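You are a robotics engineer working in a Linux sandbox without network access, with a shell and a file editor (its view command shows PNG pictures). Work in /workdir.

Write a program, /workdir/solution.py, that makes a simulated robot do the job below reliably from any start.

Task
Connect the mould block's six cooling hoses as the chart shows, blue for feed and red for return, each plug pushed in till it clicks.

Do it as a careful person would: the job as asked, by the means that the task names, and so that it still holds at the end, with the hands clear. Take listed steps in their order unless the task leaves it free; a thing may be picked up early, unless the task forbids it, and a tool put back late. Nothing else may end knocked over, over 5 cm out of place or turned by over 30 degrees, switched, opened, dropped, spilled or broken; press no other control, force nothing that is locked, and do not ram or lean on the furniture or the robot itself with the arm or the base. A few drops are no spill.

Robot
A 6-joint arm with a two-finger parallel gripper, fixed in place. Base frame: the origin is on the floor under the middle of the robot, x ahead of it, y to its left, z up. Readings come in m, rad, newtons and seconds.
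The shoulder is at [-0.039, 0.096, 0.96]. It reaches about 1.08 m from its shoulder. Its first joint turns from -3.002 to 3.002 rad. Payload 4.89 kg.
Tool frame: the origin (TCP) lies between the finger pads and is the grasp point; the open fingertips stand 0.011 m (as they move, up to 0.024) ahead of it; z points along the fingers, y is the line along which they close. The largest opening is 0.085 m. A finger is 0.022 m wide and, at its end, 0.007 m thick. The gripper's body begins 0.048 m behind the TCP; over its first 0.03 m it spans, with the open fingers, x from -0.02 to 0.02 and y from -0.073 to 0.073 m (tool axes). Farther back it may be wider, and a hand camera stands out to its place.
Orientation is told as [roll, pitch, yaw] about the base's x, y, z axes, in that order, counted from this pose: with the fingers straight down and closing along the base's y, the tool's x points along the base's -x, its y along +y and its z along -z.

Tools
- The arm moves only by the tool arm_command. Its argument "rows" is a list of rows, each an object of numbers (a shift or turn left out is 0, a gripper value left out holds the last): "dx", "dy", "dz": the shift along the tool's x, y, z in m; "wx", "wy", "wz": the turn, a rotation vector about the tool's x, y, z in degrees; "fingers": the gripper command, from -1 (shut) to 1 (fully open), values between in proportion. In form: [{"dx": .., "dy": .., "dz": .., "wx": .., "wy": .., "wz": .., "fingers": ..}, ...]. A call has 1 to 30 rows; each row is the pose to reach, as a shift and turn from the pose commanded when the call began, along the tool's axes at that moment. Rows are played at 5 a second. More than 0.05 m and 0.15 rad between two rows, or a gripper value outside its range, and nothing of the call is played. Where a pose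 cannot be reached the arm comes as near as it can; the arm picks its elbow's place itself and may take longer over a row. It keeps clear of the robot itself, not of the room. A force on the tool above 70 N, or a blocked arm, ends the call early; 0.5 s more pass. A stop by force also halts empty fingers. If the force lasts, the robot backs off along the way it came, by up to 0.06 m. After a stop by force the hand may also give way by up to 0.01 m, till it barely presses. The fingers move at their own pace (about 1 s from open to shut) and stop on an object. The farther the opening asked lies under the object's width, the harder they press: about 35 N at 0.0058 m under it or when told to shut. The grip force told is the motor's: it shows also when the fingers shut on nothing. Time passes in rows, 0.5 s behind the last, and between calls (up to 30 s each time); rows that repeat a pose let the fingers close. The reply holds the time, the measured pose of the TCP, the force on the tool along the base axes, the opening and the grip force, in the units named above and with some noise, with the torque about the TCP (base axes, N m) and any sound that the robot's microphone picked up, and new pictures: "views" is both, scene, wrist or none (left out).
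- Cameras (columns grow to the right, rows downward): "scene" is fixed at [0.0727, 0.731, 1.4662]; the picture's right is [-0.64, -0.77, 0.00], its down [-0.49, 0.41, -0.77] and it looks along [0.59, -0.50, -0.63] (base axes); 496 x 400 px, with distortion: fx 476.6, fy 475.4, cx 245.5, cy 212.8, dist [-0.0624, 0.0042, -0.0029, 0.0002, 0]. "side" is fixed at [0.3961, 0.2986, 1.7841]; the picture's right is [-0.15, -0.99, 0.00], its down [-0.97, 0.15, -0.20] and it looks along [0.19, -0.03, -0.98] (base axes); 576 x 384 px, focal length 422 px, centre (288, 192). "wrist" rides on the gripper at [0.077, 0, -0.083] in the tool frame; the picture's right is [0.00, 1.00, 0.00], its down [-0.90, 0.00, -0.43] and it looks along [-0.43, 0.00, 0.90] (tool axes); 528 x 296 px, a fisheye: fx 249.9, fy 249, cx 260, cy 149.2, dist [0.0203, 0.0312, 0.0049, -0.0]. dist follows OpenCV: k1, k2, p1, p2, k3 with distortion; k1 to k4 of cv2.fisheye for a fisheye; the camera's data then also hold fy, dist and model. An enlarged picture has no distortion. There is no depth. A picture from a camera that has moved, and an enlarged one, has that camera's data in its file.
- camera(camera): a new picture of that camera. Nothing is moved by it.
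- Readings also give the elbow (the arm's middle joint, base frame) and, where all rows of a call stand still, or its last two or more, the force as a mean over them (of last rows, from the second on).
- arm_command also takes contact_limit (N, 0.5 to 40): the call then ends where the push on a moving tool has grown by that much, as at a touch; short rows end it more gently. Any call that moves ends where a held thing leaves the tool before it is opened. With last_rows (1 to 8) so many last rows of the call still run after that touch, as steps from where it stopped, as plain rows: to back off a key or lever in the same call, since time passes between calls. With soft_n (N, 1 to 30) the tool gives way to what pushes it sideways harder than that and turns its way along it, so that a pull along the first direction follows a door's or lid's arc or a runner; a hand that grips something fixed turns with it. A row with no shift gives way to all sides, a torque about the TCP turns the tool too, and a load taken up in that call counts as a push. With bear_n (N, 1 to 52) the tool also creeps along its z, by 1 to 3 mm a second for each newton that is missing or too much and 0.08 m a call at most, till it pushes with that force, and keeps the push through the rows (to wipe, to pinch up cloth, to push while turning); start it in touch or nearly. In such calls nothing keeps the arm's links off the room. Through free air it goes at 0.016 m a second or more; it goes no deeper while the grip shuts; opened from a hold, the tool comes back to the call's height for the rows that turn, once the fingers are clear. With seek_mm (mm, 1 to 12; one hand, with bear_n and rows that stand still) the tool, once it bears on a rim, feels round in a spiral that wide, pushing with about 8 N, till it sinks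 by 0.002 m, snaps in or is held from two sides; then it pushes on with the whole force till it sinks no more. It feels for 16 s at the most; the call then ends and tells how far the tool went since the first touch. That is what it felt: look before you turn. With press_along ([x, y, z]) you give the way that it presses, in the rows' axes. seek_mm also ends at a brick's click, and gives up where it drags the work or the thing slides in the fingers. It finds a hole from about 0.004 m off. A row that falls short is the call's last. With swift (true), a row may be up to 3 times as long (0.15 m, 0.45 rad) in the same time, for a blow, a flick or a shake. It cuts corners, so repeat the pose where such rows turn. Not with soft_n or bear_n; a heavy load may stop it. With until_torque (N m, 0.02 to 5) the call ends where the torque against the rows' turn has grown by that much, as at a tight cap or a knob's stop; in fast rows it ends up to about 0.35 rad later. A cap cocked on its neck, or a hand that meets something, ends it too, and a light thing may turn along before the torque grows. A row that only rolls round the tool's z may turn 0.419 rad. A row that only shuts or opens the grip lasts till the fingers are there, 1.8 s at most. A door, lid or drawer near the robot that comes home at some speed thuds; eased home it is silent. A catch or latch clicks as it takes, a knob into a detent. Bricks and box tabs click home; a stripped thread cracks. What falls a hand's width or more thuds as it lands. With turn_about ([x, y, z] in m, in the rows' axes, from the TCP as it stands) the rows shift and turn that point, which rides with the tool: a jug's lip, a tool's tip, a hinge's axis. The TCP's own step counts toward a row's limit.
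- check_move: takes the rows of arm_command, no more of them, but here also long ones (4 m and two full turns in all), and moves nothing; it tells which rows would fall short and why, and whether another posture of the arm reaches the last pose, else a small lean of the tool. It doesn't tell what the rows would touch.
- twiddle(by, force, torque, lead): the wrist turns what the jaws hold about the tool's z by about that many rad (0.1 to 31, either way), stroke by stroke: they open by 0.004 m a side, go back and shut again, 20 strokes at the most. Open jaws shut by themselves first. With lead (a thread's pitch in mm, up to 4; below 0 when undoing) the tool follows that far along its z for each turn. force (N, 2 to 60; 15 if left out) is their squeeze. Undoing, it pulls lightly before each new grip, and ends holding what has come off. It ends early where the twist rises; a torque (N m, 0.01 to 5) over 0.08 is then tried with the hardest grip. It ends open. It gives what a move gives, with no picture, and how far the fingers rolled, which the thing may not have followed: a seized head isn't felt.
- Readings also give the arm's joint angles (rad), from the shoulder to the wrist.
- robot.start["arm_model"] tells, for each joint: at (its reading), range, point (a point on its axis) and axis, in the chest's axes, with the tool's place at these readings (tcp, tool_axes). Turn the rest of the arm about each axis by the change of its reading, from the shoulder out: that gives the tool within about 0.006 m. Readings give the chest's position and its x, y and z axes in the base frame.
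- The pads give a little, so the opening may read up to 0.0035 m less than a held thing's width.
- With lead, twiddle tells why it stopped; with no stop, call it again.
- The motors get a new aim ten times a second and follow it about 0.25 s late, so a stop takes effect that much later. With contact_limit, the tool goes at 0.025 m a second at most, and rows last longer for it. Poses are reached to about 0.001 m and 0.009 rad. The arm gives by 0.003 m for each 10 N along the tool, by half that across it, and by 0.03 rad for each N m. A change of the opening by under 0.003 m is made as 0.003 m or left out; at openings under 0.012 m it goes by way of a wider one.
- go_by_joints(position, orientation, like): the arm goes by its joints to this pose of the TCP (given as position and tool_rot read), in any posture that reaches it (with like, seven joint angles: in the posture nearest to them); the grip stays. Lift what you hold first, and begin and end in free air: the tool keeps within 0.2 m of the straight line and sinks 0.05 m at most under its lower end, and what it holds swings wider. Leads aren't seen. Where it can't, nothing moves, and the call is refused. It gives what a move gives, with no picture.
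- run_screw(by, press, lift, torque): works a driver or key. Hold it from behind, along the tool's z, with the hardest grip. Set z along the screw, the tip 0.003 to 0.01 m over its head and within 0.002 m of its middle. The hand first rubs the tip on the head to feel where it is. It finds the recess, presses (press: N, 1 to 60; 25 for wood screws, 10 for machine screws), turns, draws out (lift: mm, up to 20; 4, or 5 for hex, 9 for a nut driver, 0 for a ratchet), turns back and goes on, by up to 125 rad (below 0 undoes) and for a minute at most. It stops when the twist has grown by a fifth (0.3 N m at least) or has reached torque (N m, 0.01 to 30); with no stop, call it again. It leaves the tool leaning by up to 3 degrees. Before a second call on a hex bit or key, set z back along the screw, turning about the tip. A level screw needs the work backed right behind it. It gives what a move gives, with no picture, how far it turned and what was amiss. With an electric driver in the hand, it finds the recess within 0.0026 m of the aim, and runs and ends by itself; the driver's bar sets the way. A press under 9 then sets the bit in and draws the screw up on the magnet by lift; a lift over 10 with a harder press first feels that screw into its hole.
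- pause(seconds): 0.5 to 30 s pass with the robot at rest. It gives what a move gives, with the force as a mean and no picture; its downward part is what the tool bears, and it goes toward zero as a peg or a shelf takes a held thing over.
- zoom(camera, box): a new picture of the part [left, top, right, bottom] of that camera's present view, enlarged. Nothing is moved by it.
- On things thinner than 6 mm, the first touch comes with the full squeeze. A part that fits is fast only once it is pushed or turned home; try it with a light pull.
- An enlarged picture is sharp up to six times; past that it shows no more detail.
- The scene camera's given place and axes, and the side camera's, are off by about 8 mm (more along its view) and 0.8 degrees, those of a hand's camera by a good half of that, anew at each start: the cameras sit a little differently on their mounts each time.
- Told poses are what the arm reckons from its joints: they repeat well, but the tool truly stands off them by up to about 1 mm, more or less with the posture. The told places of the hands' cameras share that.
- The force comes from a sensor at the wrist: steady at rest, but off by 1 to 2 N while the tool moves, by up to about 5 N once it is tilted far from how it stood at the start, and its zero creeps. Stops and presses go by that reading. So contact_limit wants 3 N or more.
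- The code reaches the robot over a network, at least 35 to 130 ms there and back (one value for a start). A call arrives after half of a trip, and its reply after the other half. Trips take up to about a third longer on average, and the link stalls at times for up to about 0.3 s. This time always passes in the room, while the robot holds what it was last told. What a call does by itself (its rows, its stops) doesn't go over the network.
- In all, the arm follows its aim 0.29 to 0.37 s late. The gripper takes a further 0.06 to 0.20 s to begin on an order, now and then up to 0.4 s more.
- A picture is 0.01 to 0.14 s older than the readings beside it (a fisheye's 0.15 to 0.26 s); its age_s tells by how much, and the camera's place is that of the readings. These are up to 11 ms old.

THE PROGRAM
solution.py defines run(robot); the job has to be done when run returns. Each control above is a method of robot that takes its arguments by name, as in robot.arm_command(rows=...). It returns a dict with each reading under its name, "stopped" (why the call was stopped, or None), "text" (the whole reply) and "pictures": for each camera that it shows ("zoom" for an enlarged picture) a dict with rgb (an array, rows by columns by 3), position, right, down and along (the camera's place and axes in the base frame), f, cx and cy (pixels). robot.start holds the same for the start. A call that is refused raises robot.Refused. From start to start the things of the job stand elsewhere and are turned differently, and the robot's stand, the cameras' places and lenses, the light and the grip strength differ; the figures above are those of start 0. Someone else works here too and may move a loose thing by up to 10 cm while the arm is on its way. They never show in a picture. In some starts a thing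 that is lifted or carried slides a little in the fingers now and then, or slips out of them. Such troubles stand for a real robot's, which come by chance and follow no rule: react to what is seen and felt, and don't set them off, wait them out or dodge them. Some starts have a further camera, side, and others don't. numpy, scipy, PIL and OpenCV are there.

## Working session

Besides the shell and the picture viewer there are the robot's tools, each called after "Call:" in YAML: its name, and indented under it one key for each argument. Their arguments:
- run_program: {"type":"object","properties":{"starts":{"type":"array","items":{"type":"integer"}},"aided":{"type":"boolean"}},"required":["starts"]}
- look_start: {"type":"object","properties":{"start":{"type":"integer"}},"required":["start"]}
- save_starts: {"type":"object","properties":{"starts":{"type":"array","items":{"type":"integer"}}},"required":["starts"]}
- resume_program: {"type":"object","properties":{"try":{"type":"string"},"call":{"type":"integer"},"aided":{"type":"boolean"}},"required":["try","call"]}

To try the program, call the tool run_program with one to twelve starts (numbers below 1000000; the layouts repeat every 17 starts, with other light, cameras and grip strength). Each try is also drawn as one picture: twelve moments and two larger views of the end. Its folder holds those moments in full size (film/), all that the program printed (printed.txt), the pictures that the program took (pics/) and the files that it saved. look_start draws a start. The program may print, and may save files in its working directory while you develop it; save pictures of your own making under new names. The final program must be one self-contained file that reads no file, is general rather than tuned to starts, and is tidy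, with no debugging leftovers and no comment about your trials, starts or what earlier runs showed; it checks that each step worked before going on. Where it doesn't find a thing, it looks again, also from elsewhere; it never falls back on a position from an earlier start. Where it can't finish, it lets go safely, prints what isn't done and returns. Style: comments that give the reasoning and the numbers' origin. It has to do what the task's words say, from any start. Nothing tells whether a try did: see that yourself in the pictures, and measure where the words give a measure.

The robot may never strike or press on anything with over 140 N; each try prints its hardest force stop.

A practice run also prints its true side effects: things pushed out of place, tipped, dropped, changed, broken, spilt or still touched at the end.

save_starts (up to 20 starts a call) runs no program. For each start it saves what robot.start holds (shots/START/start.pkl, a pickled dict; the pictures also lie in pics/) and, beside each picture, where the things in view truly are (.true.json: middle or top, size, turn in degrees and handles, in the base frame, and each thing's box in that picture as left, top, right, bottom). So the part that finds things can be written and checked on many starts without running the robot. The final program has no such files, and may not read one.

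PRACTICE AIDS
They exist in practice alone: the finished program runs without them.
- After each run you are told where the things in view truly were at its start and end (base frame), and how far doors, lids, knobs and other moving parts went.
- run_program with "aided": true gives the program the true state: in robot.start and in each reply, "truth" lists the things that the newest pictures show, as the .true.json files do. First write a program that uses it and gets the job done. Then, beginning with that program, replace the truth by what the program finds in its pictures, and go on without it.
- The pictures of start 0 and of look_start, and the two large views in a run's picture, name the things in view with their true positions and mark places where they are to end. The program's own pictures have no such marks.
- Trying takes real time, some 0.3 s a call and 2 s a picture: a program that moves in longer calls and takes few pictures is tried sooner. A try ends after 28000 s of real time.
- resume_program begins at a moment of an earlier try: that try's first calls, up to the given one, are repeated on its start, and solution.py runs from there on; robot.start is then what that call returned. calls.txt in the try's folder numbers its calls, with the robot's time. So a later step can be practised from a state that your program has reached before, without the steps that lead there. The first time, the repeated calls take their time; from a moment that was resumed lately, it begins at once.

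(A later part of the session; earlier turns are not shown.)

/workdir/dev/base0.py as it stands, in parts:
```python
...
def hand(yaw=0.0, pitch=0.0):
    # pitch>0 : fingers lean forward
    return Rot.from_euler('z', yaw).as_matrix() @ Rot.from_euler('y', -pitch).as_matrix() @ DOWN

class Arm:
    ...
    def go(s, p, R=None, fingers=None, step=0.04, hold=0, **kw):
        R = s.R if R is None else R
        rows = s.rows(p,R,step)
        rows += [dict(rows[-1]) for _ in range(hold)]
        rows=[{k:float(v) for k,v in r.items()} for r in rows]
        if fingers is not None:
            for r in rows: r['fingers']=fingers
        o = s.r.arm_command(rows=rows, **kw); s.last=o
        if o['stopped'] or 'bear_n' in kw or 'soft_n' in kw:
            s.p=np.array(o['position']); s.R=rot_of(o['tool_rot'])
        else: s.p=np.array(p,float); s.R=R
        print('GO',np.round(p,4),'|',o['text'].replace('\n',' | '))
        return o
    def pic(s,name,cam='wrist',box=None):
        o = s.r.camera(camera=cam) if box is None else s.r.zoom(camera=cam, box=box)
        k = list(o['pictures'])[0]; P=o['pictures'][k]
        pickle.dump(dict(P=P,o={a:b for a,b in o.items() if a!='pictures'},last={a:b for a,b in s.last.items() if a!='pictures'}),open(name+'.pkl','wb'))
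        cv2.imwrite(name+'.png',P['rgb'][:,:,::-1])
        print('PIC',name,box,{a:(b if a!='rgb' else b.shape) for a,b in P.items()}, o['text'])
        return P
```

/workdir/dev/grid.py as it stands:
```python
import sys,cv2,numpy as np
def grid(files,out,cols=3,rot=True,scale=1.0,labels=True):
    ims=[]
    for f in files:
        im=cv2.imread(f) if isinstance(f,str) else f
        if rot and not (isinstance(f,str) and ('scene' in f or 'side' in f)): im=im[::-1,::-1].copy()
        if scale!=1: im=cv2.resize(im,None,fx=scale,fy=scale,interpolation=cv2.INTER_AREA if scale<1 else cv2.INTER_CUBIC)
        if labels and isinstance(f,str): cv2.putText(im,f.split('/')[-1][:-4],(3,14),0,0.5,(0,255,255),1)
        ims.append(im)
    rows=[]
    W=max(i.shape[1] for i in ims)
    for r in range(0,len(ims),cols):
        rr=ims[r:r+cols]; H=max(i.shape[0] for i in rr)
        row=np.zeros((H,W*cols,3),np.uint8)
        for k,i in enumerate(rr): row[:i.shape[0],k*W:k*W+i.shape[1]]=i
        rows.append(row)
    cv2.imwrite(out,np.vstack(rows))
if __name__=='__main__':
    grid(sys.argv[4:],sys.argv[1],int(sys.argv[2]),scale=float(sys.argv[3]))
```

```bash
cd /workdir; R=runs/004_start0; grep -v PIC $R/printed.txt | sed -e 's/joint angles.*chest axes: [^|]*//' | cut -c1-330; python3 dev/grid.py view/g.png 4 0.75 $R/pre.png $R/grip.png $R/lift.png $R/scene_lift.png $R/near.png $R/in3.png $R/in8.png $R/in.png $R/after.png $R/scene_after.png
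```

```text
GO [0.6  0.4  0.95] | t: 2.7 | position: [0.6, 0.3994, 0.9496] | tool_rot: [-0.002, 0.005, 0.002] | ft_force: [0.2, -0.6, -0.3] | ft_torque: [0.08, 0.01, 0.0] | width: 0.0852 | finger_force: 0.1 | 
GO [0.6736 0.4279 0.8159] | t: 4.5 | position: [0.673, 0.4276, 0.8161] | tool_rot: [0.002, -0.258, -0.229] | ft_force: [0.7, -0.5, 0.2] | ft_torque: [0.08, 0.11, 0.01] | width: 0.0356 | finger_force: 0.0 | 
GO [0.6736 0.4279 0.7739] | t: 5.9 | position: [0.6731, 0.4278, 0.7739] | tool_rot: [0.002, -0.258, -0.229] | ft_force: [0.6, -0.6, -0.2] | ft_torque: [0.09, 0.08, 0.04] | width: 0.0356 | finger_force: 0.0 | 
GO [0.6736 0.4279 0.7579] | t: 8.2 | position: [0.6734, 0.428, 0.764] | tool_rot: [0.0, -0.258, -0.229] | ft_force: [0.1, -0.9, 0.6] | ft_torque: [0.11, -0.02, 0.03] | width: 0.0356 | finger_force: 0.2 | | stopped in row 9: the force on the tool changed by as much as was asked; the commanded pose now lies on the row's line, as f
GO [0.6736 0.4279 0.7659] | t: 9.5 | position: [0.6733, 0.4276, 0.7662] | tool_rot: [0.002, -0.258, -0.229] | ft_force: [0.3, -0.6, 0.1] | mean force: [0.35, -0.72, 0.15] | ft_torque: [0.09, 0.04, 0.03] | width: 0.0356 | finger_force: 0.1 | 
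GO [0.6736 0.4279 0.7659] | t: 11.7 | position: [0.6733, 0.4277, 0.7663] | tool_rot: [0.002, -0.258, -0.229] | ft_force: [0.8, -0.5, 0.4] | mean force: [0.53, -0.66, 0.43] | ft_torque: [0.09, 0.08, 0.02] | width: 0.0168 | finger_force: 35.3 | 
GO [0.6736 0.4279 0.8159] | t: 13.3 | position: [0.6735, 0.4276, 0.8161] | tool_rot: [0.002, -0.258, -0.229] | ft_force: [0.4, -0.2, -0.9] | mean force: [0.07, -0.37, -0.38] | ft_torque: [0.05, 0.01, 0.0] | width: 0.0168 | finger_force: 35.1 | 
GO [0.7153 0.4694 0.8052] | t: 15.2 | position: [0.7153, 0.4691, 0.8055] | tool_rot: [0.002, -0.258, 0.002] | ft_force: [0.2, -0.8, -1.1] | mean force: [0.7, -0.39, -0.64] | ft_torque: [0.14, -0.02, 0.04] | width: 0.0168 | finger_force: 34.6 | 
    [0.662, 0.564, 0.748] 65.0 90 [0.74, 0.757]
    [0.641, 0.519, 0.748] 65.0 90 [0.74, 0.757]
    [0.724, 0.469, 0.788] 90.0 90 [0.779, 0.796]
    [0.696, 0.364, 0.749] 63.0 90 [0.738, 0.759]
    [0.657, 0.33, 0.748] 106.0 90 [0.74, 0.757]
    [0.671, 0.282, 0.748] 106.0 90 [0.74, 0.757]
GO [0.7193 0.4694 0.8052] | t: 16.6 | position: [0.7188, 0.4687, 0.8054] | tool_rot: [0.002, -0.258, 0.002] | ft_force: [0.7, -0.3, -0.5] | mean force: [0.49, -0.43, -0.72] | ft_torque: [0.06, 0.07, 0.02] | width: 0.0168 | finger_force: 34.9 | 
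GO [0.7208 0.4694 0.8052] | t: 18.0 | position: [0.7208, 0.469, 0.8051] | tool_rot: [0.002, -0.258, 0.002] | ft_force: [-0.5, -0.6, -0.6] | mean force: [-0.37, -0.54, -0.37] | ft_torque: [0.09, -0.09, 0.02] | width: 0.0168 | finger_force: 34.9 | 
GO [0.7223 0.4694 0.8052] | t: 19.3 | position: [0.7223, 0.4695, 0.805] | tool_rot: [0.002, -0.258, 0.002] | ft_force: [0.9, -0.4, -1.0] | mean force: [0.52, -0.43, -0.78] | ft_torque: [0.06, 0.09, 0.02] | width: 0.0168 | finger_force: 34.4 | 
GO [0.7238 0.4694 0.8052] | t: 20.7 | position: [0.7235, 0.4695, 0.8048] | tool_rot: [0.002, -0.258, 0.002] | ft_force: [0.4, 0.5, -0.7] | mean force: [0.52, 0.32, -0.7] | ft_torque: [-0.06, 0.0, -0.02] | width: 0.0168 | finger_force: 34.7 | 
GO [0.7253 0.4694 0.8052] | t: 22.1 | position: [0.7239, 0.4691, 0.8055] | tool_rot: [0.002, -0.256, 0.003] | ft_force: [-0.4, 1.3, -1.5] | mean force: [-0.34, 0.78, -1.14] | ft_torque: [-0.04, -0.02, 0.01] | width: 0.0168 | finger_force: 34.8 | 
GO [0.7268 0.4694 0.8052] | t: 23.4 | position: [0.7261, 0.4698, 0.8055] | tool_rot: [0.002, -0.256, 0.003] | ft_force: [-1.9, 0.3, -0.7] | mean force: [-1.77, 0.37, -0.96] | ft_torque: [0.13, 0.02, 0.05] | width: 0.0168 | finger_force: 34.2 | 
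GO [0.7283 0.4694 0.8052] | t: 24.8 | position: [0.7271, 0.47, 0.8057] | tool_rot: [0.003, -0.254, 0.003] | ft_force: [-5.3, 0.6, -0.1] | mean force: [-4.8, 0.38, -0.53] | ft_torque: [0.08, -0.05, 0.03] | width: 0.0168 | finger_force: 35.1 | 
GO [0.7298 0.4694 0.8052] | t: 26.1 | position: [0.7276, 0.47, 0.8057] | tool_rot: [0.002, -0.254, 0.003] | ft_force: [-6.4, 0.2, -0.3] | mean force: [-6.19, 0.14, -0.37] | ft_torque: [0.14, 0.0, 0.04] | width: 0.0168 | finger_force: 34.6 | 
GO [0.7313 0.4694 0.8052] | t: 27.4 | position: [0.728, 0.4698, 0.8055] | tool_rot: [0.003, -0.253, 0.005] | ft_force: [-7.9, 1.1, -0.4] | mean force: [-7.8, 1.01, -0.29] | ft_torque: [0.15, 0.02, 0.08] | width: 0.0168 | finger_force: 34.6 | 
GO [0.7328 0.4694 0.8052] | t: 28.9 | position: [0.7307, 0.4699, 0.8058] | tool_rot: [0.003, -0.256, 0.004] | ft_force: [-3.8, 0.3, -0.5] | mean force: [-3.51, 0.51, -0.62] | ft_torque: [0.18, -0.05, 0.08] | width: 0.0168 | finger_force: 35.0 | 
GO [0.7343 0.4694 0.8052] | t: 30.2 | position: [0.7321, 0.4697, 0.8056] | tool_rot: [0.003, -0.255, 0.005] | ft_force: [-5.3, 1.3, -0.3] | mean force: [-5.03, 1.06, -0.57] | ft_torque: [0.23, 0.05, 0.11] | width: 0.0168 | finger_force: 35.2 | 
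GO [0.7358 0.4694 0.8052] | t: 31.5 | position: [0.7325, 0.4697, 0.8056] | tool_rot: [0.003, -0.253, 0.005] | ft_force: [-7.4, 0.9, -0.2] | mean force: [-7.26, 1.01, -0.23] | ft_torque: [0.26, 0.06, 0.12] | width: 0.0168 | finger_force: 35.3 | 
GO [0.7373 0.4694 0.8052] | t: 32.9 | position: [0.7331, 0.4697, 0.8057] | tool_rot: [0.001, -0.251, 0.004] | ft_force: [-10.8, -1.5, 1.5] | mean force: [-10.44, -1.28, 1.56] | ft_torque: [0.16, 0.06, 0.03] | width: 0.0168 | finger_force: 34.8 | 
GO [0.7388 0.4694 0.8052] | t: 34.2 | position: [0.7337, 0.4702, 0.8058] | tool_rot: [0.0, -0.249, 0.003] | ft_force: [-14.2, -2.3, 1.9] | mean force: [-13.68, -2.04, 1.85] | ft_torque: [0.1, 0.13, -0.01] | width: 0.0168 | finger_force: 35.2 | 
    [0.662, 0.564, 0.748] 65.0 90 [0.74, 0.757]
    [0.641, 0.519, 0.748] 65.0 90 [0.74, 0.757]
    [0.742, 0.47, 0.788] 90.0 90 [0.779, 0.797]
    [0.708, 0.362, 0.749] 60.0 90 [0.738, 0.759]
    [0.657, 0.33, 0.748] 106.0 90 [0.74, 0.757]
    [0.671, 0.282, 0.748] 106.0 90 [0.74, 0.757]
GO [0.7388 0.4694 0.8052] | t: 37.0 | position: [0.7337, 0.4702, 0.8059] | tool_rot: [0.0, -0.249, 0.003] | ft_force: [-0.1, -0.9, -0.6] | mean force: [-0.06, -0.86, -0.67] | ft_torque: [0.13, -0.05, 0.03] | width: 0.0304 | finger_force: 0.0 | 
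GO [0.7188 0.4694 0.9252] | t: 38.9 | position: [0.7175, 0.4696, 0.9251] | tool_rot: [0.002, -0.262, 0.003] | ft_force: [0.4, -0.9, 0.1] | mean force: [-0.19, -0.65, -0.03] | ft_torque: [0.13, 0.04, 0.02] | width: 0.0304 | finger_force: 0.0 | 
```

View /workdir/view/g.png

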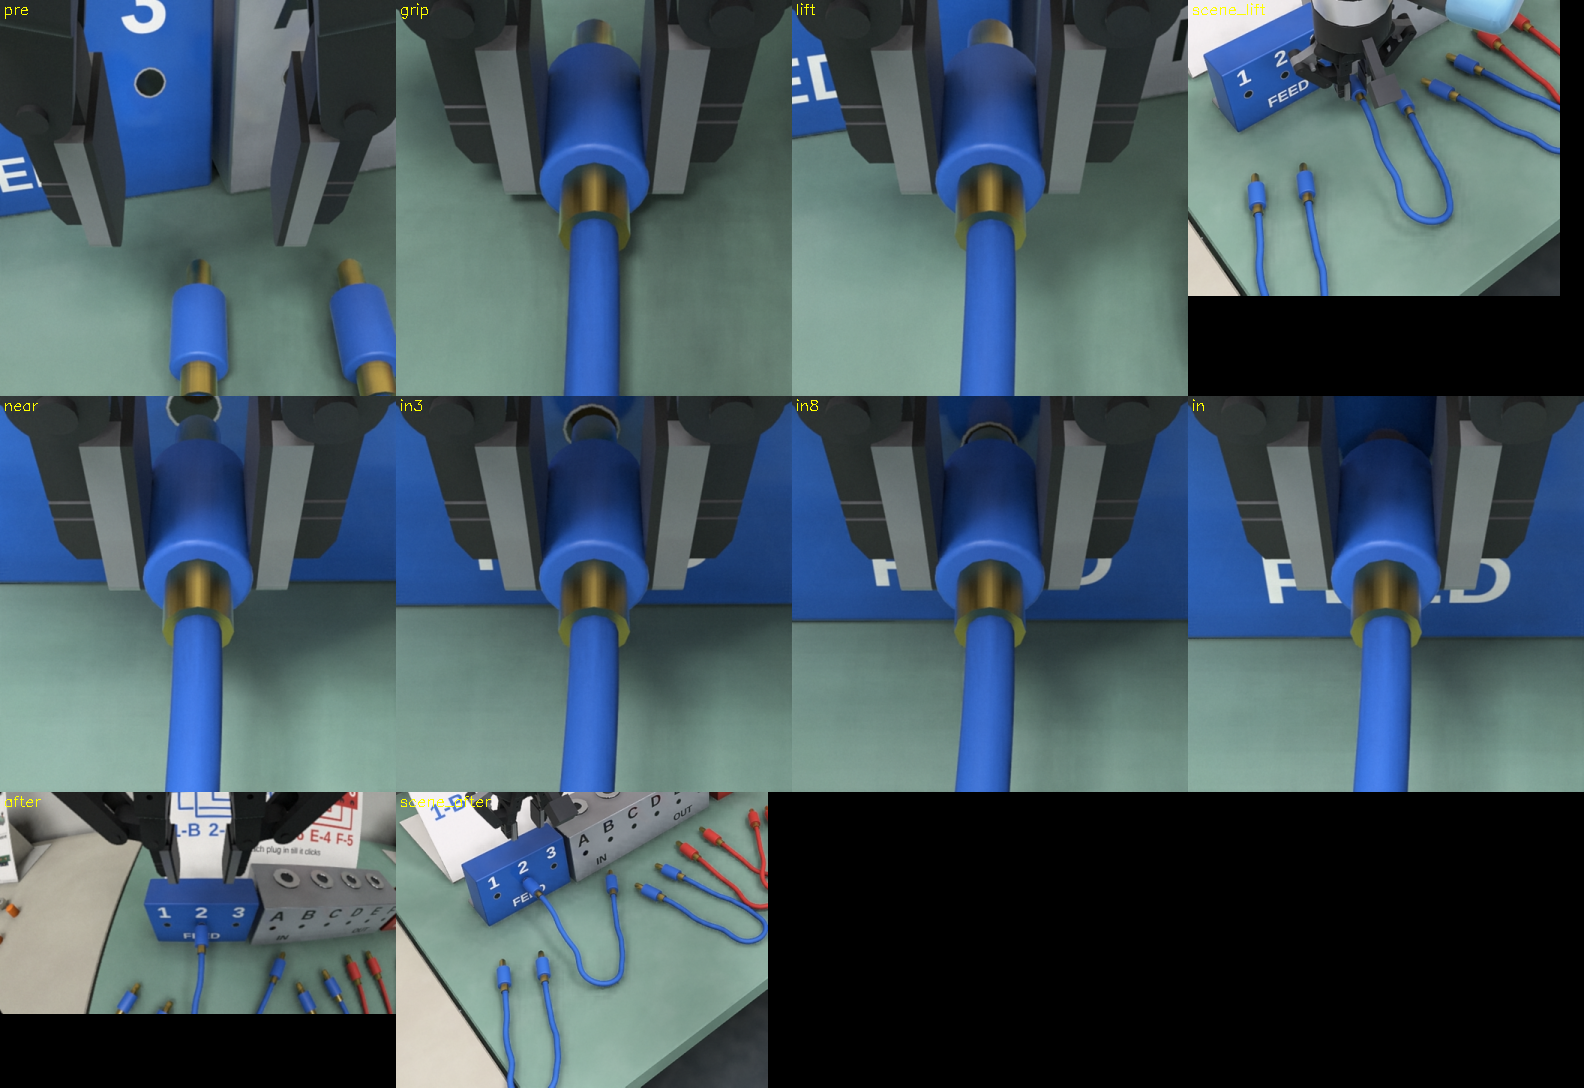

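```bash
cd /workdir; R=runs/004_start0; grep -n -i "click\|sound\|heard" $R/printed.txt | cut -c1-700; grep -n stopped $R/printed.txt; cat $R/calls.txt | tr '\n' ';'; python3 -c "
import pickle
d=pickle.load(open('$R/in.pkl','rb')); print(d['last']); print(d['o'].keys())"
```

```text
5:GO [0.6736 0.4279 0.7579] | t: 8.2 | position: [0.6734, 0.428, 0.764] | tool_rot: [0.0, -0.258, -0.229] | ft_force: [0.1, -0.9, 0.6] | ft_torque: [0.11, -0.02, 0.03] | width: 0.0356 | finger_force: 0.2 | joint angles: [0.483, 0.826, 0.0, 1.503, 2.527, 1.738, 0.696] | elbow: [0.333, 0.151, 1.2479] | joints allow a turn about the tool's z of: [2.269, -3.665] | chest position: [0.0, -0.0001, 0.9601] | chest axes: [[1.0, 0.0, 0.0], [0.0, 1.0, 0.0], [0.0, 0.0, 1.0]] | stopped in row 9: the force on the tool changed by as much as was asked; the commanded pose now lies on the row's line, as far along as the tool got
1 2.7 s arm_command;2 4.5 s arm_command;3 4.5 s zoom;4 5.9 s arm_command;5 8.2 s arm_command;6 9.5 s arm_command;7 11.7 s arm_command;8 11.7 s zoom;9 13.3 s arm_command;10 13.3 s zoom;11 13.4 s zoom;12 15.2 s arm_command;13 15.2 s zoom;14 15.3 s camera;15 16.6 s arm_command;16 18.0 s arm_command;17 19.3 s arm_command;18 20.7 s arm_command;19 20.7 s zoom;20 22.1 s arm_command;21 23.4 s arm_command;22 24.8 s arm_command;23 26.1 s arm_command;24 27.4 s arm_command;25 27.5 s zoom;26 28.9 s arm_command;27 30.2 s arm_command;28 31.5 s arm_command;29 32.9 s arm_command;30 34.2 s arm_command;31 34.3 s zoom;32 34.4 s camera;33 37.0 s arm_command;34 38.9 s arm_command;35 39.0 s camera;36 39.0 s zoom;{'stopped': None, 'text': "t: 34.2\nposition: [0.7337, 0.4702, 0.8058]\ntool_rot: [0.0, -0.249, 0.003]\nft_force: [-14.2, -2.3, 1.9]\nmean force: [-13.68, -2.04, 1.85]\nft_torque: [0.1, 0.13, -0.01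]\nwidth: 0.0168\nfinger_force: 35.2\njoint angles: [0.478, 0.895, 0.0, 1.234, 2.351, 1.684, 0.463]\nelbow: [0.351, 0.159, 1.2259]\njoints allow a turn about the tool's z of: [2.443, -3.491]\nchest position: [-0.0003, -0.0002, 0.9601]\nchest axes: [[1.0, 0.0, 0.0004], [0.0, 1.0, 0.0001], [-0.0004, -0.0001, 1.0]]", 't': 34.2, 'position': [0.7337, 0.4702, 0.8058], 'tool_rot': [0.0, -0.249, 0.003], 'ft_force': [-14.2, -2.3, 1.9], 'mean force': [-13.68, -2.04, 1.85], 'ft_torque': [0.1, 0.13, -0.01], 'width': 0.0168, 'finger_force': 35.2, 'joint angles': [0.478, 0.895, 0.0, 1.234, 2.351, 1.684, 0.463], 'elbow': [0.351, 0.159, 1.2259], "joints allow a turn about the tool's z of": [2.443, -3.491], 'chest position': [-0.0003, -0.0002, 0.9601], 'chest axes': [[1.0, 0.0, 0.0004], [0.0, 1.0, 0.0001], [-0.0004, -0.0001, 1.0]], 'truth': [{'name': 'blue hose', 'centre': [0.558, 0.585, 0.745], 'corners': [[0.491, 0.602, 0.743], [0.619, 0.529, 0.748], [0.64, 0.575, 0.748], [0.508, 0.631, 0.744]], 'top_z': 0.749}, {'name': 'blue hose plug', 'centre': [0.662, 0.564, 0.748], 'size': [0.017, 0.017, 0.052], 'yaw': 65.0, 'tilt': 90, 'foot_top_z': [0.74, 0.757]}, {'name': 'blue hose plug', 'centre': [0.641, 0.519, 0.748], 'size': [0.017, 0.017, 0.052], 'yaw': 65.0, 'tilt': 90, 'foot_top_z': [0.74, 0.757]}, {'name': 'blue hose', 'centre': [0.629, 0.446, 0.759], 'corners': [[0.567, 0.449, 0.746], [0.687, 0.374, 0.748], [0.718, 0.47, 0.788], [0.577, 0.486, 0.758]], 'top_z': 0.788}, {'name': 'blue hose plug', 'centre': [0.742, 0.47, 0.788], 'size': [0.017, 0.017, 0.052], 'yaw': 90.0, 'tilt': 90, 'foot_top_z': [0.779, 0.797]}, {'name': 'blue hose plug', 'centre': [0.708, 0.362, 0.749], 'size': [0.017, 0.017, 0.052], 'yaw': 60.0, 'tilt': 90, 'foot_top_z': [0.738, 0.759]}, {'name': 'blue hose', 'centre':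 [0.564, 0.278, 0.745], 'corners': [[0.497, 0.281, 0.744], [0.503, 0.247, 0.743], [0.648, 0.276, 0.748], [0.634, 0.324, 0.748]], 'top_z': 0.749}, {'name': 'blue hose plug', 'centre': [0.657, 0.33, 0.748], 'size': [0.017, 0.017, 0.052], 'yaw': 106.0, 'tilt': 90, 'foot_top_z': [0.74, 0.757]}, {'name': 'blue hose plug', 'centre': [0.671, 0.282, 0.748], 'size': [0.017, 0.017, 0.052], 'yaw': 106.0, 'tilt': 90, 'foot_top_z': [0.74, 0.757]}, {'name': 'red hose', 'centre': [0.586, 0.205, 0.747], 'corners': [[0.528, 0.229, 0.749], [0.531, 0.179, 0.753], [0.666, 0.182, 0.748], [0.664, 0.231, 0.748]], 'top_z': 0.753}, {'name': 'red hose plug', 'centre': [0.688, 0.232, 0.748], 'size': [0.017, 0.017, 0.052], 'yaw': 91.0, 'tilt': 90, 'foot_top_z': [0.739, 0.758]}, {'name': 'red hose plug', 'centre': [0.69, 0.182, 0.749], 'size': [0.017, 0.017, 0.052], 'yaw': 91.0, 'tilt': 90, 'foot_top_z': [0.739, 0.758]}, {'name': 'red hose', 'centre': [0.581, 0.143, 0.748], 'corners': [[0.52, 0.152, 0.744], [0.64, 0.087, 0.748], [0.656, 0.116, 0.751], [0.545, 0.195, 0.749]], 'top_z': 0.752}, {'name': 'red hose plug', 'centre': [0.675, 0.102, 0.749], 'size': [0.017, 0.017, 0.052], 'yaw': 54.0, 'tilt': 86, 'foot_top_z': [0.737, 0.761]}, {'name': 'red hose plug', 'centre': [0.661, 0.076, 0.748], 'size': [0.017, 0.017, 0.052], 'yaw': 63.0, 'tilt': 90, 'foot_top_z': [0.739, 0.758]}, {'name': 'red hose', 'centre': [0.595, -0.042, 0.745], 'corners': [[0.536, -0.06, 0.743], [0.671, -0.076, 0.748], [0.677, -0.027, 0.748], [0.541, -0.01, 0.743]], 'top_z': 0.749}]}
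dict_keys(['stopped', 'text', '4.18 times; it has an f, cx and cy of its own', 'truth'])
```

```bash
cd /workdir; cat > dev/patch.py <<'EOF'
import re
s=open('dev/base0.py').read()
s=s.replace("""print('GO',np.round(p,4),'|',o['text'].replace('\\n',' | '))""","""print('GO',np.round(p,4),'|',' | '.join(l for l in o['text'].split('\\n') if not l.startswith(('joint','elbow','chest'))))""")
s=s.replace("""print('PIC',name,box,{a:(b if a!='rgb' else b.shape) for a,b in P.items()}, o['text'])""","")
open('dev/base0.py','w').write(s)
EOF
python3 dev/patch.py; cat > dev/e4.py <<'EOF'
def fo(w): return w/0.0852*2-1
def show(o):
    for t in o.get('truth',[]):
        if 'blue hose plug'==t['name'] and t['centre'][2]>0.77: print('   ',t['centre'],t['yaw'],t['tilt'],t['foot_top_z'])
def run(robot):
    a=Arm(robot)
    a.p=np.array([0.7388,0.4694,0.8052]); a.R=hand(0,0.26)
    for k in range(10):
        a.go(a.p+[0.0015,0,0],hold=2)
        if abs(a.last['ft_force'][0])>40: break
    a.pic('in',box=[200,120,320,240]); show(robot.camera(camera='wrist'))
    for k in range(14):
        a.go(a.p+[-0.0025,0,0],hold=2)
    a.pic('out',box=[200,120,320,240]); show(robot.camera(camera='wrist'))
EOF
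cat dev/base0.py dev/e4.py > solution.py
```

```text
(no output)
```

Call:
resume_program:
  try: "runs/004_start0"
  call: 30
  aided: true

```text
start 0: the program ran to its end; ended at 67 s after 28 calls; force stops 0; side effects: cw blue hose1 a is still touched; picture: runs/005_start0/film.png
truly, at the start (base frame, m): blue hose middle [0.558, 0.585, 0.745]; blue hose plug middle [0.662, 0.564, 0.748], turned 65.0 degrees; blue hose plug middle [0.641, 0.519, 0.748], turned 65.0 degrees; blue hose middle [0.575, 0.426, 0.745]; blue hose plug middle [0.682, 0.426, 0.748], turned 77.0 degrees; blue hose plug middle [0.67, 0.377, 0.748], turned 77.0 degrees; blue hose middle [0.564, 0.278, 0.745]; blue hose plug middle [0.657, 0.33, 0.748], turned 106.0 degrees; blue hose plug middle [0.671, 0.282, 0.748], turned 106.0 degrees; red hose middle [0.586, 0.205, 0.747]; red hose plug middle [0.688, 0.232, 0.748], turned 91.0 degrees; red hose plug middle [0.69, 0.182, 0.749], turned 91.0 degrees; red hose middle [0.581, 0.143, 0.748]; red hose plug middle [0.675, 0.102, 0.749], turned 54.0 degrees; red hose plug middle [0.661, 0.076, 0.748], turned 63.0 degrees; red hose middle [0.595, -0.042, 0.745]
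truly, at the end (base frame, m): blue hose middle [0.558, 0.585, 0.745]; blue hose plug middle [0.662, 0.564, 0.748], turned 65.0 degrees; blue hose plug middle [0.641, 0.519, 0.748], turned 65.0 degrees; blue hose middle [0.62, 0.437, 0.757]; blue hose plug middle [0.726, 0.469, 0.787], turned 90.0 degrees; blue hose plug middle [0.713, 0.365, 0.749], turned 66.0 degrees; blue hose middle [0.564, 0.278, 0.745]; blue hose plug middle [0.657, 0.33, 0.748], turned 106.0 degrees; blue hose plug middle [0.671, 0.282, 0.748], turned 106.0 degrees; red hose middle [0.586, 0.205, 0.747]; red hose plug middle [0.688, 0.232, 0.748], turned 91.0 degrees; red hose plug middle [0.69, 0.182, 0.749], turned 91.0 degrees; red hose middle [0.581, 0.143, 0.748]; red hose plug middle [0.675, 0.102, 0.749], turned 54.0 degrees; red hose plug middle [0.661, 0.076, 0.748], turned 63.0 degrees; red hose middle [0.595, -0.042, 0.745]
width: 0.0168 | finger_force: 34.6
GO [0.7413 0.4694 0.8052] | t: 54.6 | position: [0.7392, 0.47, 0.805] | tool_rot: [0.002, -0.258, 0.004] | ft_force: [-1.9, 1.3, -0.5] | mean force: [-2.38, 1.45, -0.52] | ft_torque: [0.12, 0.17, 0.04] | width: 0.0168 | finger_force: 34.3
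GO [0.7388 0.4694 0.8052] | t: 55.9 | position: [0.7391, 0.4699, 0.8049] | tool_rot: [0.003, -0.262, 0.003] | ft_force: [1.9, 2.2, -1.5] | mean force: [1.68, 2.25, -1.56] | ft_torque: [0.12, 0.14, 0.06] | width: 0.0168 | finger_force: 34.8
GO [0.7363 0.4694 0.8052] | t: 57.3 | position: [0.7388, 0.4698, 0.8047] | tool_rot: [0.005, -0.269, 0.005] | ft_force: [10.1, 4.1, -3.1] | mean force: [9.74, 4.29, -3.12] | ft_torque: [0.17, -0.03, 0.15] | width: 0.0168 | finger_force: 34.7
GO [0.7338 0.4694 0.8052] | t: 58.6 | position: [0.7365, 0.4697, 0.8046] | tool_rot: [0.003, -0.269, 0.005] | ft_force: [11.1, 3.2, -3.1] | mean force: [11.47, 3.4, -3.06] | ft_torque: [0.21, -0.08, 0.16] | width: 0.0168 | finger_force: 34.9
GO [0.7313 0.4694 0.8052] | t: 59.9 | position: [0.7312, 0.4699, 0.8046] | tool_rot: [0.003, -0.265, 0.005] | ft_force: [3.9, 2.3, -1.5] | mean force: [4.33, 2.5, -1.42] | ft_torque: [0.13, 0.01, 0.11] | width: 0.0168 | finger_force: 34.6
GO [0.7288 0.4694 0.8052] | t: 61.3 | position: [0.7271, 0.4698, 0.8047] | tool_rot: [0.004, -0.262, 0.005] | ft_force: [-2.3, 1.8, -0.2] | mean force: [0.76, 2.41, -0.84] | ft_torque: [0.12, 0.07, 0.09] | width: 0.0168 | finger_force: 34.6 | heard: pop
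GO [0.7263 0.4694 0.8052] | t: 62.6 | position: [0.7252, 0.4692, 0.8044] | tool_rot: [0.0, -0.263, 0.004] | ft_force: [-0.2, -0.1, -0.4] | mean force: [-0.25, 0.93, -0.38] | ft_torque: [0.12, 0.01, 0.05] | width: 0.0168 | finger_force: 34.8
GO [0.7238 0.4694 0.8052] | t: 64.0 | position: [0.7228, 0.469, 0.8044] | tool_rot: [0.0, -0.263, 0.004] | ft_force: [0.5, -0.6, -0.3] | mean force: [0.66, -0.51, -0.72] | ft_torque: [0.12, 0.04, 0.04] | width: 0.0168 | finger_force: 34.6
GO [0.7213 0.4694 0.8052] | t: 65.3 | position: [0.7207, 0.4696, 0.8042] | tool_rot: [0.0, -0.263, 0.002] | ft_force: [0.9, -0.2, -0.5] | mean force: [0.63, -0.13, -0.35] | ft_torque: [0.05, 0.07, 0.01] | width: 0.0168 | finger_force: 34.6
GO [0.7188 0.4694 0.8052] | t: 66.7 | position: [0.7179, 0.4693, 0.8043] | tool_rot: [0.0, -0.263, 0.002] | ft_force: [0.5, -0.2, -0.7] | mean force: [0.59, -0.32, -0.43] | ft_torque: [0.04, 0.03, 0.01] | width: 0.0168 | finger_force: 34.7
    [0.726, 0.469, 0.787] 90.0 92 [0.777, 0.796]
```

```bash
cd /workdir; R=runs/005_start0; cut -c1-260 $R/printed.txt | sed -e 's/| ft_force: [^|]*//' | head -18; python3 dev/grid.py view/g.png 2 1 $R/in.png $R/out.png
```

```text
GO [0.7403 0.4694 0.8052] | t: 35.6 | position: [0.7341, 0.4698, 0.8055] | tool_rot: [0.0, -0.246, 0.005] | mean force: [-16.44, -1.48, 1.58] | ft_torque: [0.12, 0.14, 0.01] | width: 0.0168 | finger_force: 34.9
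GO [0.7418 0.4694 0.8052] | t: 36.9 | position: [0.735, 0.47, 0.8055] | tool_rot: [0.0, -0.242, 0.005] | mean force: [-19.71, -2.05, 1.18] | ft_torque: [0.08, 0.24, -0.01] | width: 0.0168 | finger_force: 34.9
GO [0.7433 0.4694 0.8052] | t: 38.3 | position: [0.7384, 0.4698, 0.8053] | tool_rot: [0.002, -0.251, 0.003] | mean force: [-10.49, -0.13, 1.66] | ft_torque: [0.09, 0.1, 0.04] | width: 0.0168 | finger_force: 34.7 | heard: snap
GO [0.7448 0.4694 0.8052] | t: 39.6 | position: [0.7386, 0.4699, 0.8055] | tool_rot: [0.0, -0.244, 0.003] | mean force: [-16.2, -0.74, 1.61] | ft_torque: [0.1, 0.23, -0.01] | width: 0.0168 | finger_force: 34.4
GO [0.7463 0.4694 0.8052] | t: 41.0 | position: [0.7387, 0.4699, 0.8056] | tool_rot: [0.0, -0.241, 0.004] | mean force: [-20.68, -1.84, 3.66] | ft_torque: [0.07, 0.28, -0.06] | width: 0.0168 | finger_force: 34.8
GO [0.7478 0.4694 0.8052] | t: 42.3 | position: [0.7388, 0.4699, 0.8055] | tool_rot: [0.0, -0.241, 0.004] | mean force: [-23.89, -2.04, 4.39] | ft_torque: [0.07, 0.49, -0.04] | width: 0.0168 | finger_force: 35.1
GO [0.7493 0.4694 0.8052] | t: 43.6 | position: [0.7388, 0.47, 0.8055] | tool_rot: [-0.001, -0.241, 0.005] | mean force: [-27.24, -2.05, 4.84] | ft_torque: [0.05, 0.4, -0.06] | width: 0.0168 | finger_force: 35.1
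GO [0.7508 0.4694 0.8052] | t: 45.0 | position: [0.7394, 0.47, 0.8056] | tool_rot: [-0.003, -0.238, 0.005] | mean force: [-30.54, -3.04, 5.14] | ft_torque: [0.03, 0.53, -0.05] | width: 0.0168 | finger_force: 34.9
GO [0.7523 0.4694 0.8052] | t: 46.3 | position: [0.7398, 0.4701, 0.8055] | tool_rot: [-0.004, -0.234, 0.004] | mean force: [-35.0, -4.25, 5.74] | ft_torque: [-0.02, 0.6, -0.13] | width: 0.0168 | finger_force: 34.9
GO [0.7538 0.4694 0.8052] | t: 47.7 | position: [0.7398, 0.4701, 0.8056] | tool_rot: [-0.005, -0.232, 0.004] | mean force: [-39.73, -5.26, 6.58] | ft_torque: [0.0, 0.65, -0.15] | width: 0.0168 | finger_force: 35.4
    [0.747, 0.47, 0.788] 90.0 90 [0.779, 0.796]
GO [0.7513 0.4694 0.8052] | t: 49.2 | position: [0.7398, 0.4701, 0.8055] | tool_rot: [-0.004, -0.234, 0.004] | mean force: [-31.87, -2.92, 5.42] | ft_torque: [0.01, 0.63, -0.1] | width: 0.0168 | finger_force: 34.2
GO [0.7488 0.4694 0.8052] | t: 50.5 | position: [0.7397, 0.4701, 0.8054] | tool_rot: [-0.004, -0.239, 0.003] | mean force: [-25.56, -2.83, 4.66] | ft_torque: [-0.03, 0.57, -0.1] | width: 0.0168 | finger_force: 34.7
GO [0.7463 0.4694 0.8052] | t: 51.9 | position: [0.7395, 0.47, 0.8052] | tool_rot: [-0.001, -0.246, 0.003] | mean force: [-17.45, -0.96, 3.52] | ft_torque: [-0.02, 0.38, -0.06] | width: 0.0168 | finger_force: 35.4
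GO [0.7438 0.4694 0.8052] | t: 53.2 | position: [0.7393, 0.47, 0.8051] | tool_rot: [0.0, -0.253, 0.003] | mean force: [-11.16, -0.84, 2.66] | ft_torque: [0.04, 0.25, -0.02] | width: 0.0168 | finger_force: 34.6
GO [0.7413 0.4694 0.8052] | t: 54.6 | position: [0.7392, 0.47, 0.805] | tool_rot: [0.002, -0.258, 0.004] | mean force: [-2.38, 1.45, -0.52] | ft_torque: [0.12, 0.17, 0.04] | width: 0.0168 | finger_force: 34.3
GO [0.7388 0.4694 0.8052] | t: 55.9 | position: [0.7391, 0.4699, 0.8049] | tool_rot: [0.003, -0.262, 0.003] | mean force: [1.68, 2.25, -1.56] | ft_torque: [0.12, 0.14, 0.06] | width: 0.0168 | finger_force: 34.8
GO [0.7363 0.4694 0.8052] | t: 57.3 | position: [0.7388, 0.4698, 0.8047] | tool_rot: [0.005, -0.269, 0.005] | mean force: [9.74, 4.29, -3.12] | ft_torque: [0.17, -0.03, 0.15] | width: 0.0168 | finger_force: 34.7
```

View /workdir/view/g.png

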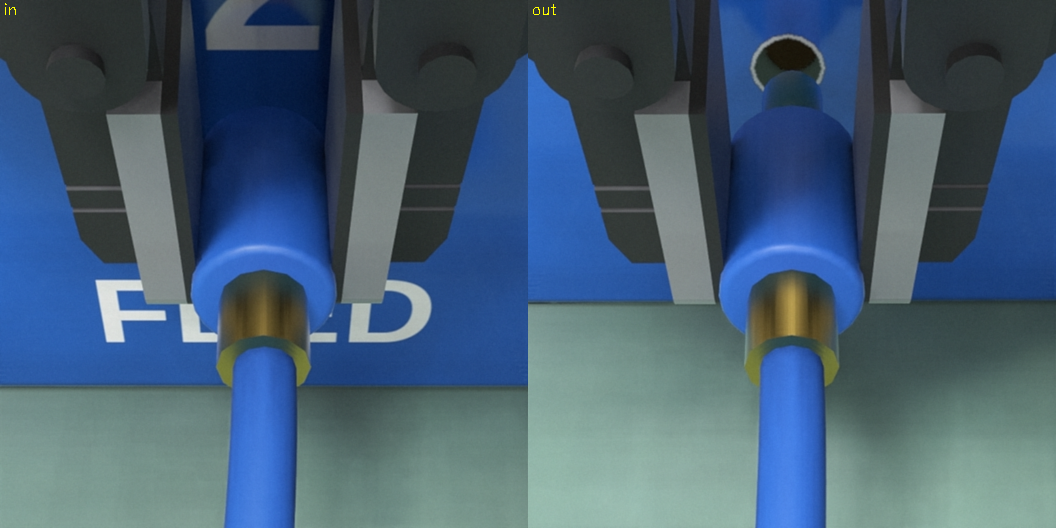

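```bash
cd /workdir; cat > dev/e5.py <<'EOF'
def run(robot):
    a=Arm(robot)
    off=np.array([0,0,0.018]); pitch=0.26
    H=np.array([0.7559,0.4698,0.7878]); n=np.array([1,0,0.]); R0=hand(0,pitch)
    a.p=np.array([0.7153,0.4694,0.8052]); a.R=R0
    tip=R0.T@(np.array([0.030,0,0]))+off
    for dy,dz,yw,pt in [(0.001,0,0,0),(0.002,0,0,0),(0.003,0,0,0),(0,0.002,0,0),(0,-0.002,0,0),(0,0,5,0),(0,0,10,0),(0,0,0,6),(0,0,0,-6)]:
        print('TRIAL',dy,dz,yw,pt)
        R=hand(math.radians(yw),pitch+math.radians(pt))
        p=H+[0,dy,dz]-R@tip
        a.go(p-n*0.005,R,hold=1)
        a.go(p+n*0.010,R,hold=2,step=0.004)
        if a.last['ft_force'][0]>-15:
            a.go(p+n*0.027,R,hold=2,step=0.004)
        a.go(p-n*0.006,R,step=0.008)
EOF
cat dev/base0.py dev/e5.py > solution.py
```

```text
(no output)
```

Call:
resume_program:
  try: "runs/004_start0"
  call: 12

```text
start 0: the program ran to its end; ended at 74 s after 34 calls; force stops 0; side effects: cw blue hose1 a is still touched; picture: runs/006_start0/film.png
truly, at the start (base frame, m): blue hose middle [0.558, 0.585, 0.745]; blue hose plug middle [0.662, 0.564, 0.748], turned 65.0 degrees; blue hose plug middle [0.641, 0.519, 0.748], turned 65.0 degrees; blue hose middle [0.575, 0.426, 0.745]; blue hose plug middle [0.682, 0.426, 0.748], turned 77.0 degrees; blue hose plug middle [0.67, 0.377, 0.748], turned 77.0 degrees; blue hose middle [0.564, 0.278, 0.745]; blue hose plug middle [0.657, 0.33, 0.748], turned 106.0 degrees; blue hose plug middle [0.671, 0.282, 0.748], turned 106.0 degrees; red hose middle [0.586, 0.205, 0.747]; red hose plug middle [0.688, 0.232, 0.748], turned 91.0 degrees; red hose plug middle [0.69, 0.182, 0.749], turned 91.0 degrees; red hose middle [0.581, 0.143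, 0.748]; red hose plug middle [0.675, 0.102, 0.749], turned 54.0 degrees; red hose plug middle [0.661, 0.076, 0.748], turned 63.0 degrees; red hose middle [0.595, -0.042, 0.745]
truly, at the end (base frame, m): blue hose middle [0.558, 0.585, 0.745]; blue hose plug middle [0.662, 0.564, 0.748], turned 65.0 degrees; blue hose plug middle [0.641, 0.519, 0.748], turned 65.0 degrees; blue hose middle [0.608, 0.441, 0.754]; blue hose plug middle [0.707, 0.469, 0.791], turned 88.0 degrees; blue hose plug middle [0.71, 0.393, 0.749], turned 78.0 degrees; blue hose middle [0.564, 0.278, 0.745]; blue hose plug middle [0.657, 0.33, 0.748], turned 106.0 degrees; blue hose plug middle [0.671, 0.282, 0.748], turned 106.0 degrees; red hose middle [0.586, 0.205, 0.747]; red hose plug middle [0.688, 0.232, 0.748], turned 91.0 degrees; red hose plug middle [0.69, 0.182, 0.749], turned 91.0 degrees; red hose middle [0.581, 0.143, 0.748]; red hose plug middle [0.675, 0.102, 0.749], turned 54.0 degrees; red hose plug middle [0.661, 0.076, 0.748], turned 63.0 degrees; red hose middle [0.595, -0.042, 0.745]
052] | t: 55.3 | position: [0.7297, 0.4647, 0.8039] | tool_rot: [0.003, -0.258, 0.178] | ft_force: [-5.3, 1.6, -1.5] | mean force: [-4.82, 1.57, -1.2] | ft_torque: [0.18, 0.04, 0.1] | width: 0.0168 | finger_force: 34.5
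GO [0.7488 0.4638 0.8052] | t: 57.5 | position: [0.7377, 0.4665, 0.8028] | tool_rot: [0.005, -0.234, 0.18] | ft_force: [-31.5, 0.9, 0.1] | mean force: [-30.77, 0.64, 0.02] | ft_torque: [0.07, 0.47, 0.01] | width: 0.0168 | finger_force: 34.7
GO [0.7158 0.4638 0.8052] | t: 59.2 | position: [0.7158, 0.4639, 0.8045] | tool_rot: [0.0, -0.263, 0.175] | ft_force: [0.0, -0.6, -0.6] | ft_torque: [0.11, -0.04, 0.03] | width: 0.0168 | finger_force: 35.0
TRIAL 0 0 0 6
GO [0.7146 0.4698 0.8015] | t: 60.6 | position: [0.7146, 0.4696, 0.8009] | tool_rot: [0.0, -0.368, 0.002] | ft_force: [0.2, -0.4, -0.5] | ft_torque: [0.07, -0.03, 0.04] | width: 0.0168 | finger_force: 34.8
GO [0.7296 0.4698 0.8015] | t: 62.5 | position: [0.7299, 0.4696, 0.8011] | tool_rot: [0.0, -0.366, 0.002] | ft_force: [0.0, -0.5, -0.2] | mean force: [0.3, -0.6, -0.29] | ft_torque: [0.08, -0.01, 0.04] | width: 0.0168 | finger_force: 34.7
GO [0.7466 0.4698 0.8015] | t: 64.7 | position: [0.7376, 0.4704, 0.7997] | tool_rot: [-0.004, -0.344, 0.005] | ft_force: [-26.1, -3.9, 0.1] | mean force: [-26.61, -4.17, 0.34] | ft_torque: [0.02, 0.44, -0.05] | width: 0.0168 | finger_force: 34.6
GO [0.7136 0.4698 0.8015] | t: 66.4 | position: [0.7135, 0.4698, 0.8015] | tool_rot: [0.001, -0.368, 0.002] | ft_force: [0.9, -0.8, -0.6] | ft_torque: [0.14, 0.06, 0.04] | width: 0.0168 | finger_force: 35.0
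TRIAL 0 0 0 -6
GO [0.7183 0.4698 0.8087] | t: 67.7 | position: [0.718, 0.4694, 0.8081] | tool_rot: [0.002, -0.154, 0.001] | ft_force: [0.0, -0.4, -0.9] | ft_torque: [0.06, -0.04, 0.01] | width: 0.0168 | finger_force: 35.1
GO [0.7333 0.4698 0.8087] | t: 69.7 | position: [0.7327, 0.4696, 0.8083] | tool_rot: [0.002, -0.155, 0.001] | ft_force: [-0.1, -0.4, -0.7] | mean force: [-0.12, -0.59, -0.84] | ft_torque: [0.05, -0.03, 0.01] | width: 0.0168 | finger_force: 35.0
GO [0.7503 0.4698 0.8087] | t: 71.8 | position: [0.742, 0.4702, 0.8035] | tool_rot: [-0.002, -0.131, 0.003] | ft_force: [-23.8, -1.7, -4.7] | mean force: [-23.66, -2.56, -4.76] | ft_torque: [-0.01, 0.28, -0.04] | width: 0.0168 | finger_force: 34.7
GO [0.7173 0.4698 0.8087] | t: 73.6 | position: [0.7174, 0.4695, 0.8078] | tool_rot: [0.002, -0.154, 0.003] | ft_force: [0.2, -0.8, 0.1] | ft_torque: [0.13, -0.01, 0.03] | width: 0.0168 | finger_force: 34.9
```

```bash
cd /workdir; R=runs/006_start0; cut -c1-290 $R/printed.txt | sed -e 's/| ft_force: [^|]*//; s/| width.*force: [0-9.]*//' 
```

```text
TRIAL 0.001 0 0 0
GO [0.7163 0.4708 0.8052] | t: 16.3 | position: [0.7165, 0.4707, 0.8052] | tool_rot: [0.002, -0.258, 0.002] | ft_torque: [0.13, 0.05, 0.05] 
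GO [0.7313 0.4708 0.8052] | t: 18.3 | position: [0.7303, 0.4702, 0.8054] | tool_rot: [0.0, -0.256, 0.002] | mean force: [-4.98, -2.5, -0.23] | ft_torque: [-0.02, -0.05, -0.07] 
GO [0.7483 0.4708 0.8052] | t: 20.4 | position: [0.7391, 0.4706, 0.8055] | tool_rot: [-0.009, -0.239, 0.002] | mean force: [-26.86, -6.46, 4.14] | ft_torque: [-0.14, 0.37, -0.14]  | heard: snap
GO [0.7153 0.4708 0.8052] | t: 22.1 | position: [0.7149, 0.4704, 0.8055] | tool_rot: [0.0, -0.264, 0.002] | ft_torque: [0.12, 0.03, 0.03]  | heard: pop
TRIAL 0.002 0 0 0
GO [0.7163 0.4718 0.8052] | t: 23.3 | position: [0.7159, 0.4711, 0.8055] | tool_rot: [-0.002, -0.264, 0.002] | ft_torque: [0.13, -0.03, 0.03] 
GO [0.7313 0.4718 0.8052] | t: 25.3 | position: [0.7305, 0.4705, 0.8049] | tool_rot: [-0.003, -0.262, -0.002] | mean force: [-5.8, -4.22, 0.42] | ft_torque: [-0.02, -0.03, -0.09] 
GO [0.7483 0.4718 0.8052] | t: 27.4 | position: [0.7392, 0.4707, 0.8056] | tool_rot: [-0.01, -0.241, 0.0] | mean force: [-27.18, -9.84, 4.83] | ft_torque: [-0.2, 0.38, -0.19]  | heard: snap
GO [0.7153 0.4718 0.8052] | t: 29.2 | position: [0.7151, 0.4718, 0.8051] | tool_rot: [0.0, -0.264, 0.002] | ft_torque: [0.11, -0.02, 0.06]  | heard: pop
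TRIAL 0.003 0 0 0
GO [0.7163 0.4728 0.8052] | t: 30.3 | position: [0.7156, 0.4726, 0.8051] | tool_rot: [-0.002, -0.264, 0.002] | ft_torque: [0.11, -0.1, 0.04] 
GO [0.7313 0.4728 0.8052] | t: 32.3 | position: [0.7229, 0.4728, 0.8048] | tool_rot: [-0.005, -0.244, 0.004] | mean force: [-22.07, -3.96, 2.81] | ft_torque: [-0.08, 0.32, -0.06] 
GO [0.7153 0.4728 0.8052] | t: 33.6 | position: [0.7151, 0.4731, 0.8048] | tool_rot: [-0.002, -0.264, 0.002] | ft_torque: [0.07, 0.1, 0.03] 
TRIAL 0 0.002 0 0
GO [0.7163 0.4698 0.8072] | t: 34.9 | position: [0.7158, 0.4697, 0.8072] | tool_rot: [-0.002, -0.264, 0.002] | ft_torque: [0.1, -0.02, 0.03] 
GO [0.7313 0.4698 0.8072] | t: 36.8 | position: [0.7283, 0.4701, 0.8052] | tool_rot: [-0.002, -0.253, 0.004] | mean force: [-7.51, -0.56, -2.78] | ft_torque: [0.02, 0.13, 0.0] 
GO [0.7483 0.4698 0.8072] | t: 39.0 | position: [0.7392, 0.4704, 0.8057] | tool_rot: [-0.007, -0.237, 0.004] | mean force: [-25.68, -4.3, 0.37] | ft_torque: [-0.03, 0.46, -0.09]  | heard: snap
GO [0.7153 0.4698 0.8072] | t: 40.7 | position: [0.7149, 0.4697, 0.8072] | tool_rot: [-0.002, -0.264, 0.002] | ft_torque: [0.05, 0.02, 0.02]  | heard: pop
TRIAL 0 -0.002 0 0
GO [0.7163 0.4698 0.8032] | t: 41.8 | position: [0.7158, 0.469, 0.8031] | tool_rot: [0.0, -0.264, 0.002] | ft_torque: [0.11, -0.06, 0.05] 
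GO [0.7313 0.4698 0.8032] | t: 43.8 | position: [0.723, 0.4699, 0.8025] | tool_rot: [-0.005, -0.244, 0.002] | mean force: [-21.71, -4.08, 2.87] | ft_torque: [-0.03, 0.37, -0.1] 
GO [0.7153 0.4698 0.8032] | t: 45.3 | position: [0.7151, 0.4698, 0.8025] | tool_rot: [-0.002, -0.264, 0.002] | ft_torque: [0.06, 0.13, 0.03] 
TRIAL 0 0 5 0
GO [0.7164 0.4668 0.8052] | t: 46.4 | position: [0.7164, 0.4669, 0.8049] | tool_rot: [-0.002, -0.265, 0.086] | ft_torque: [0.07, -0.1, 0.02] 
GO [0.7314 0.4668 0.8052] | t: 48.4 | position: [0.7281, 0.4672, 0.8048] | tool_rot: [0.002, -0.256, 0.093] | mean force: [-8.84, -0.03, 1.28] | ft_torque: [0.11, 0.03, 0.05] 
GO [0.7484 0.4668 0.8052] | t: 50.5 | position: [0.7378, 0.4683, 0.8037] | tool_rot: [0.0, -0.236, 0.087] | mean force: [-30.76, -1.64, 1.75] | ft_torque: [-0.06, 0.34, -0.21] 
GO [0.7154 0.4668 0.8052] | t: 52.3 | position: [0.715, 0.4668, 0.8048] | tool_rot: [0.0, -0.264, 0.089] | ft_torque: [0.07, 0.07, 0.01] 
TRIAL 0 0 10 0
GO [0.7168 0.4638 0.8052] | t: 53.4 | position: [0.7163, 0.4637, 0.8051] | tool_rot: [0.0, -0.264, 0.175] | ft_torque: [0.15, -0.01, 0.04] 
GO [0.7318 0.4638 0.8052] | t: 55.3 | position: [0.7297, 0.4647, 0.8039] | tool_rot: [0.003, -0.258, 0.178] | mean force: [-4.82, 1.57, -1.2] | ft_torque: [0.18, 0.04, 0.1] 
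GO [0.7488 0.4638 0.8052] | t: 57.5 | position: [0.7377, 0.4665, 0.8028] | tool_rot: [0.005, -0.234, 0.18] | mean force: [-30.77, 0.64, 0.02] | ft_torque: [0.07, 0.47, 0.01] 
GO [0.7158 0.4638 0.8052] | t: 59.2 | position: [0.7158, 0.4639, 0.8045] | tool_rot: [0.0, -0.263, 0.175] | ft_torque: [0.11, -0.04, 0.03] 
TRIAL 0 0 0 6
GO [0.7146 0.4698 0.8015] | t: 60.6 | position: [0.7146, 0.4696, 0.8009] | tool_rot: [0.0, -0.368, 0.002] | ft_torque: [0.07, -0.03, 0.04] 
GO [0.7296 0.4698 0.8015] | t: 62.5 | position: [0.7299, 0.4696, 0.8011] | tool_rot: [0.0, -0.366, 0.002] | mean force: [0.3, -0.6, -0.29] | ft_torque: [0.08, -0.01, 0.04] 
GO [0.7466 0.4698 0.8015] | t: 64.7 | position: [0.7376, 0.4704, 0.7997] | tool_rot: [-0.004, -0.344, 0.005] | mean force: [-26.61, -4.17, 0.34] | ft_torque: [0.02, 0.44, -0.05] 
GO [0.7136 0.4698 0.8015] | t: 66.4 | position: [0.7135, 0.4698, 0.8015] | tool_rot: [0.001, -0.368, 0.002] | ft_torque: [0.14, 0.06, 0.04] 
TRIAL 0 0 0 -6
GO [0.7183 0.4698 0.8087] | t: 67.7 | position: [0.718, 0.4694, 0.8081] | tool_rot: [0.002, -0.154, 0.001] | ft_torque: [0.06, -0.04, 0.01] 
GO [0.7333 0.4698 0.8087] | t: 69.7 | position: [0.7327, 0.4696, 0.8083] | tool_rot: [0.002, -0.155, 0.001] | mean force: [-0.12, -0.59, -0.84] | ft_torque: [0.05, -0.03, 0.01] 
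GO [0.7503 0.4698 0.8087] | t: 71.8 | position: [0.742, 0.4702, 0.8035] | tool_rot: [-0.002, -0.131, 0.003] | mean force: [-23.66, -2.56, -4.76] | ft_torque: [-0.01, 0.28, -0.04] 
GO [0.7173 0.4698 0.8087] | t: 73.6 | position: [0.7174, 0.4695, 0.8078] | tool_rot: [0.002, -0.154, 0.003] | ft_torque: [0.13, -0.01, 0.03] 
```

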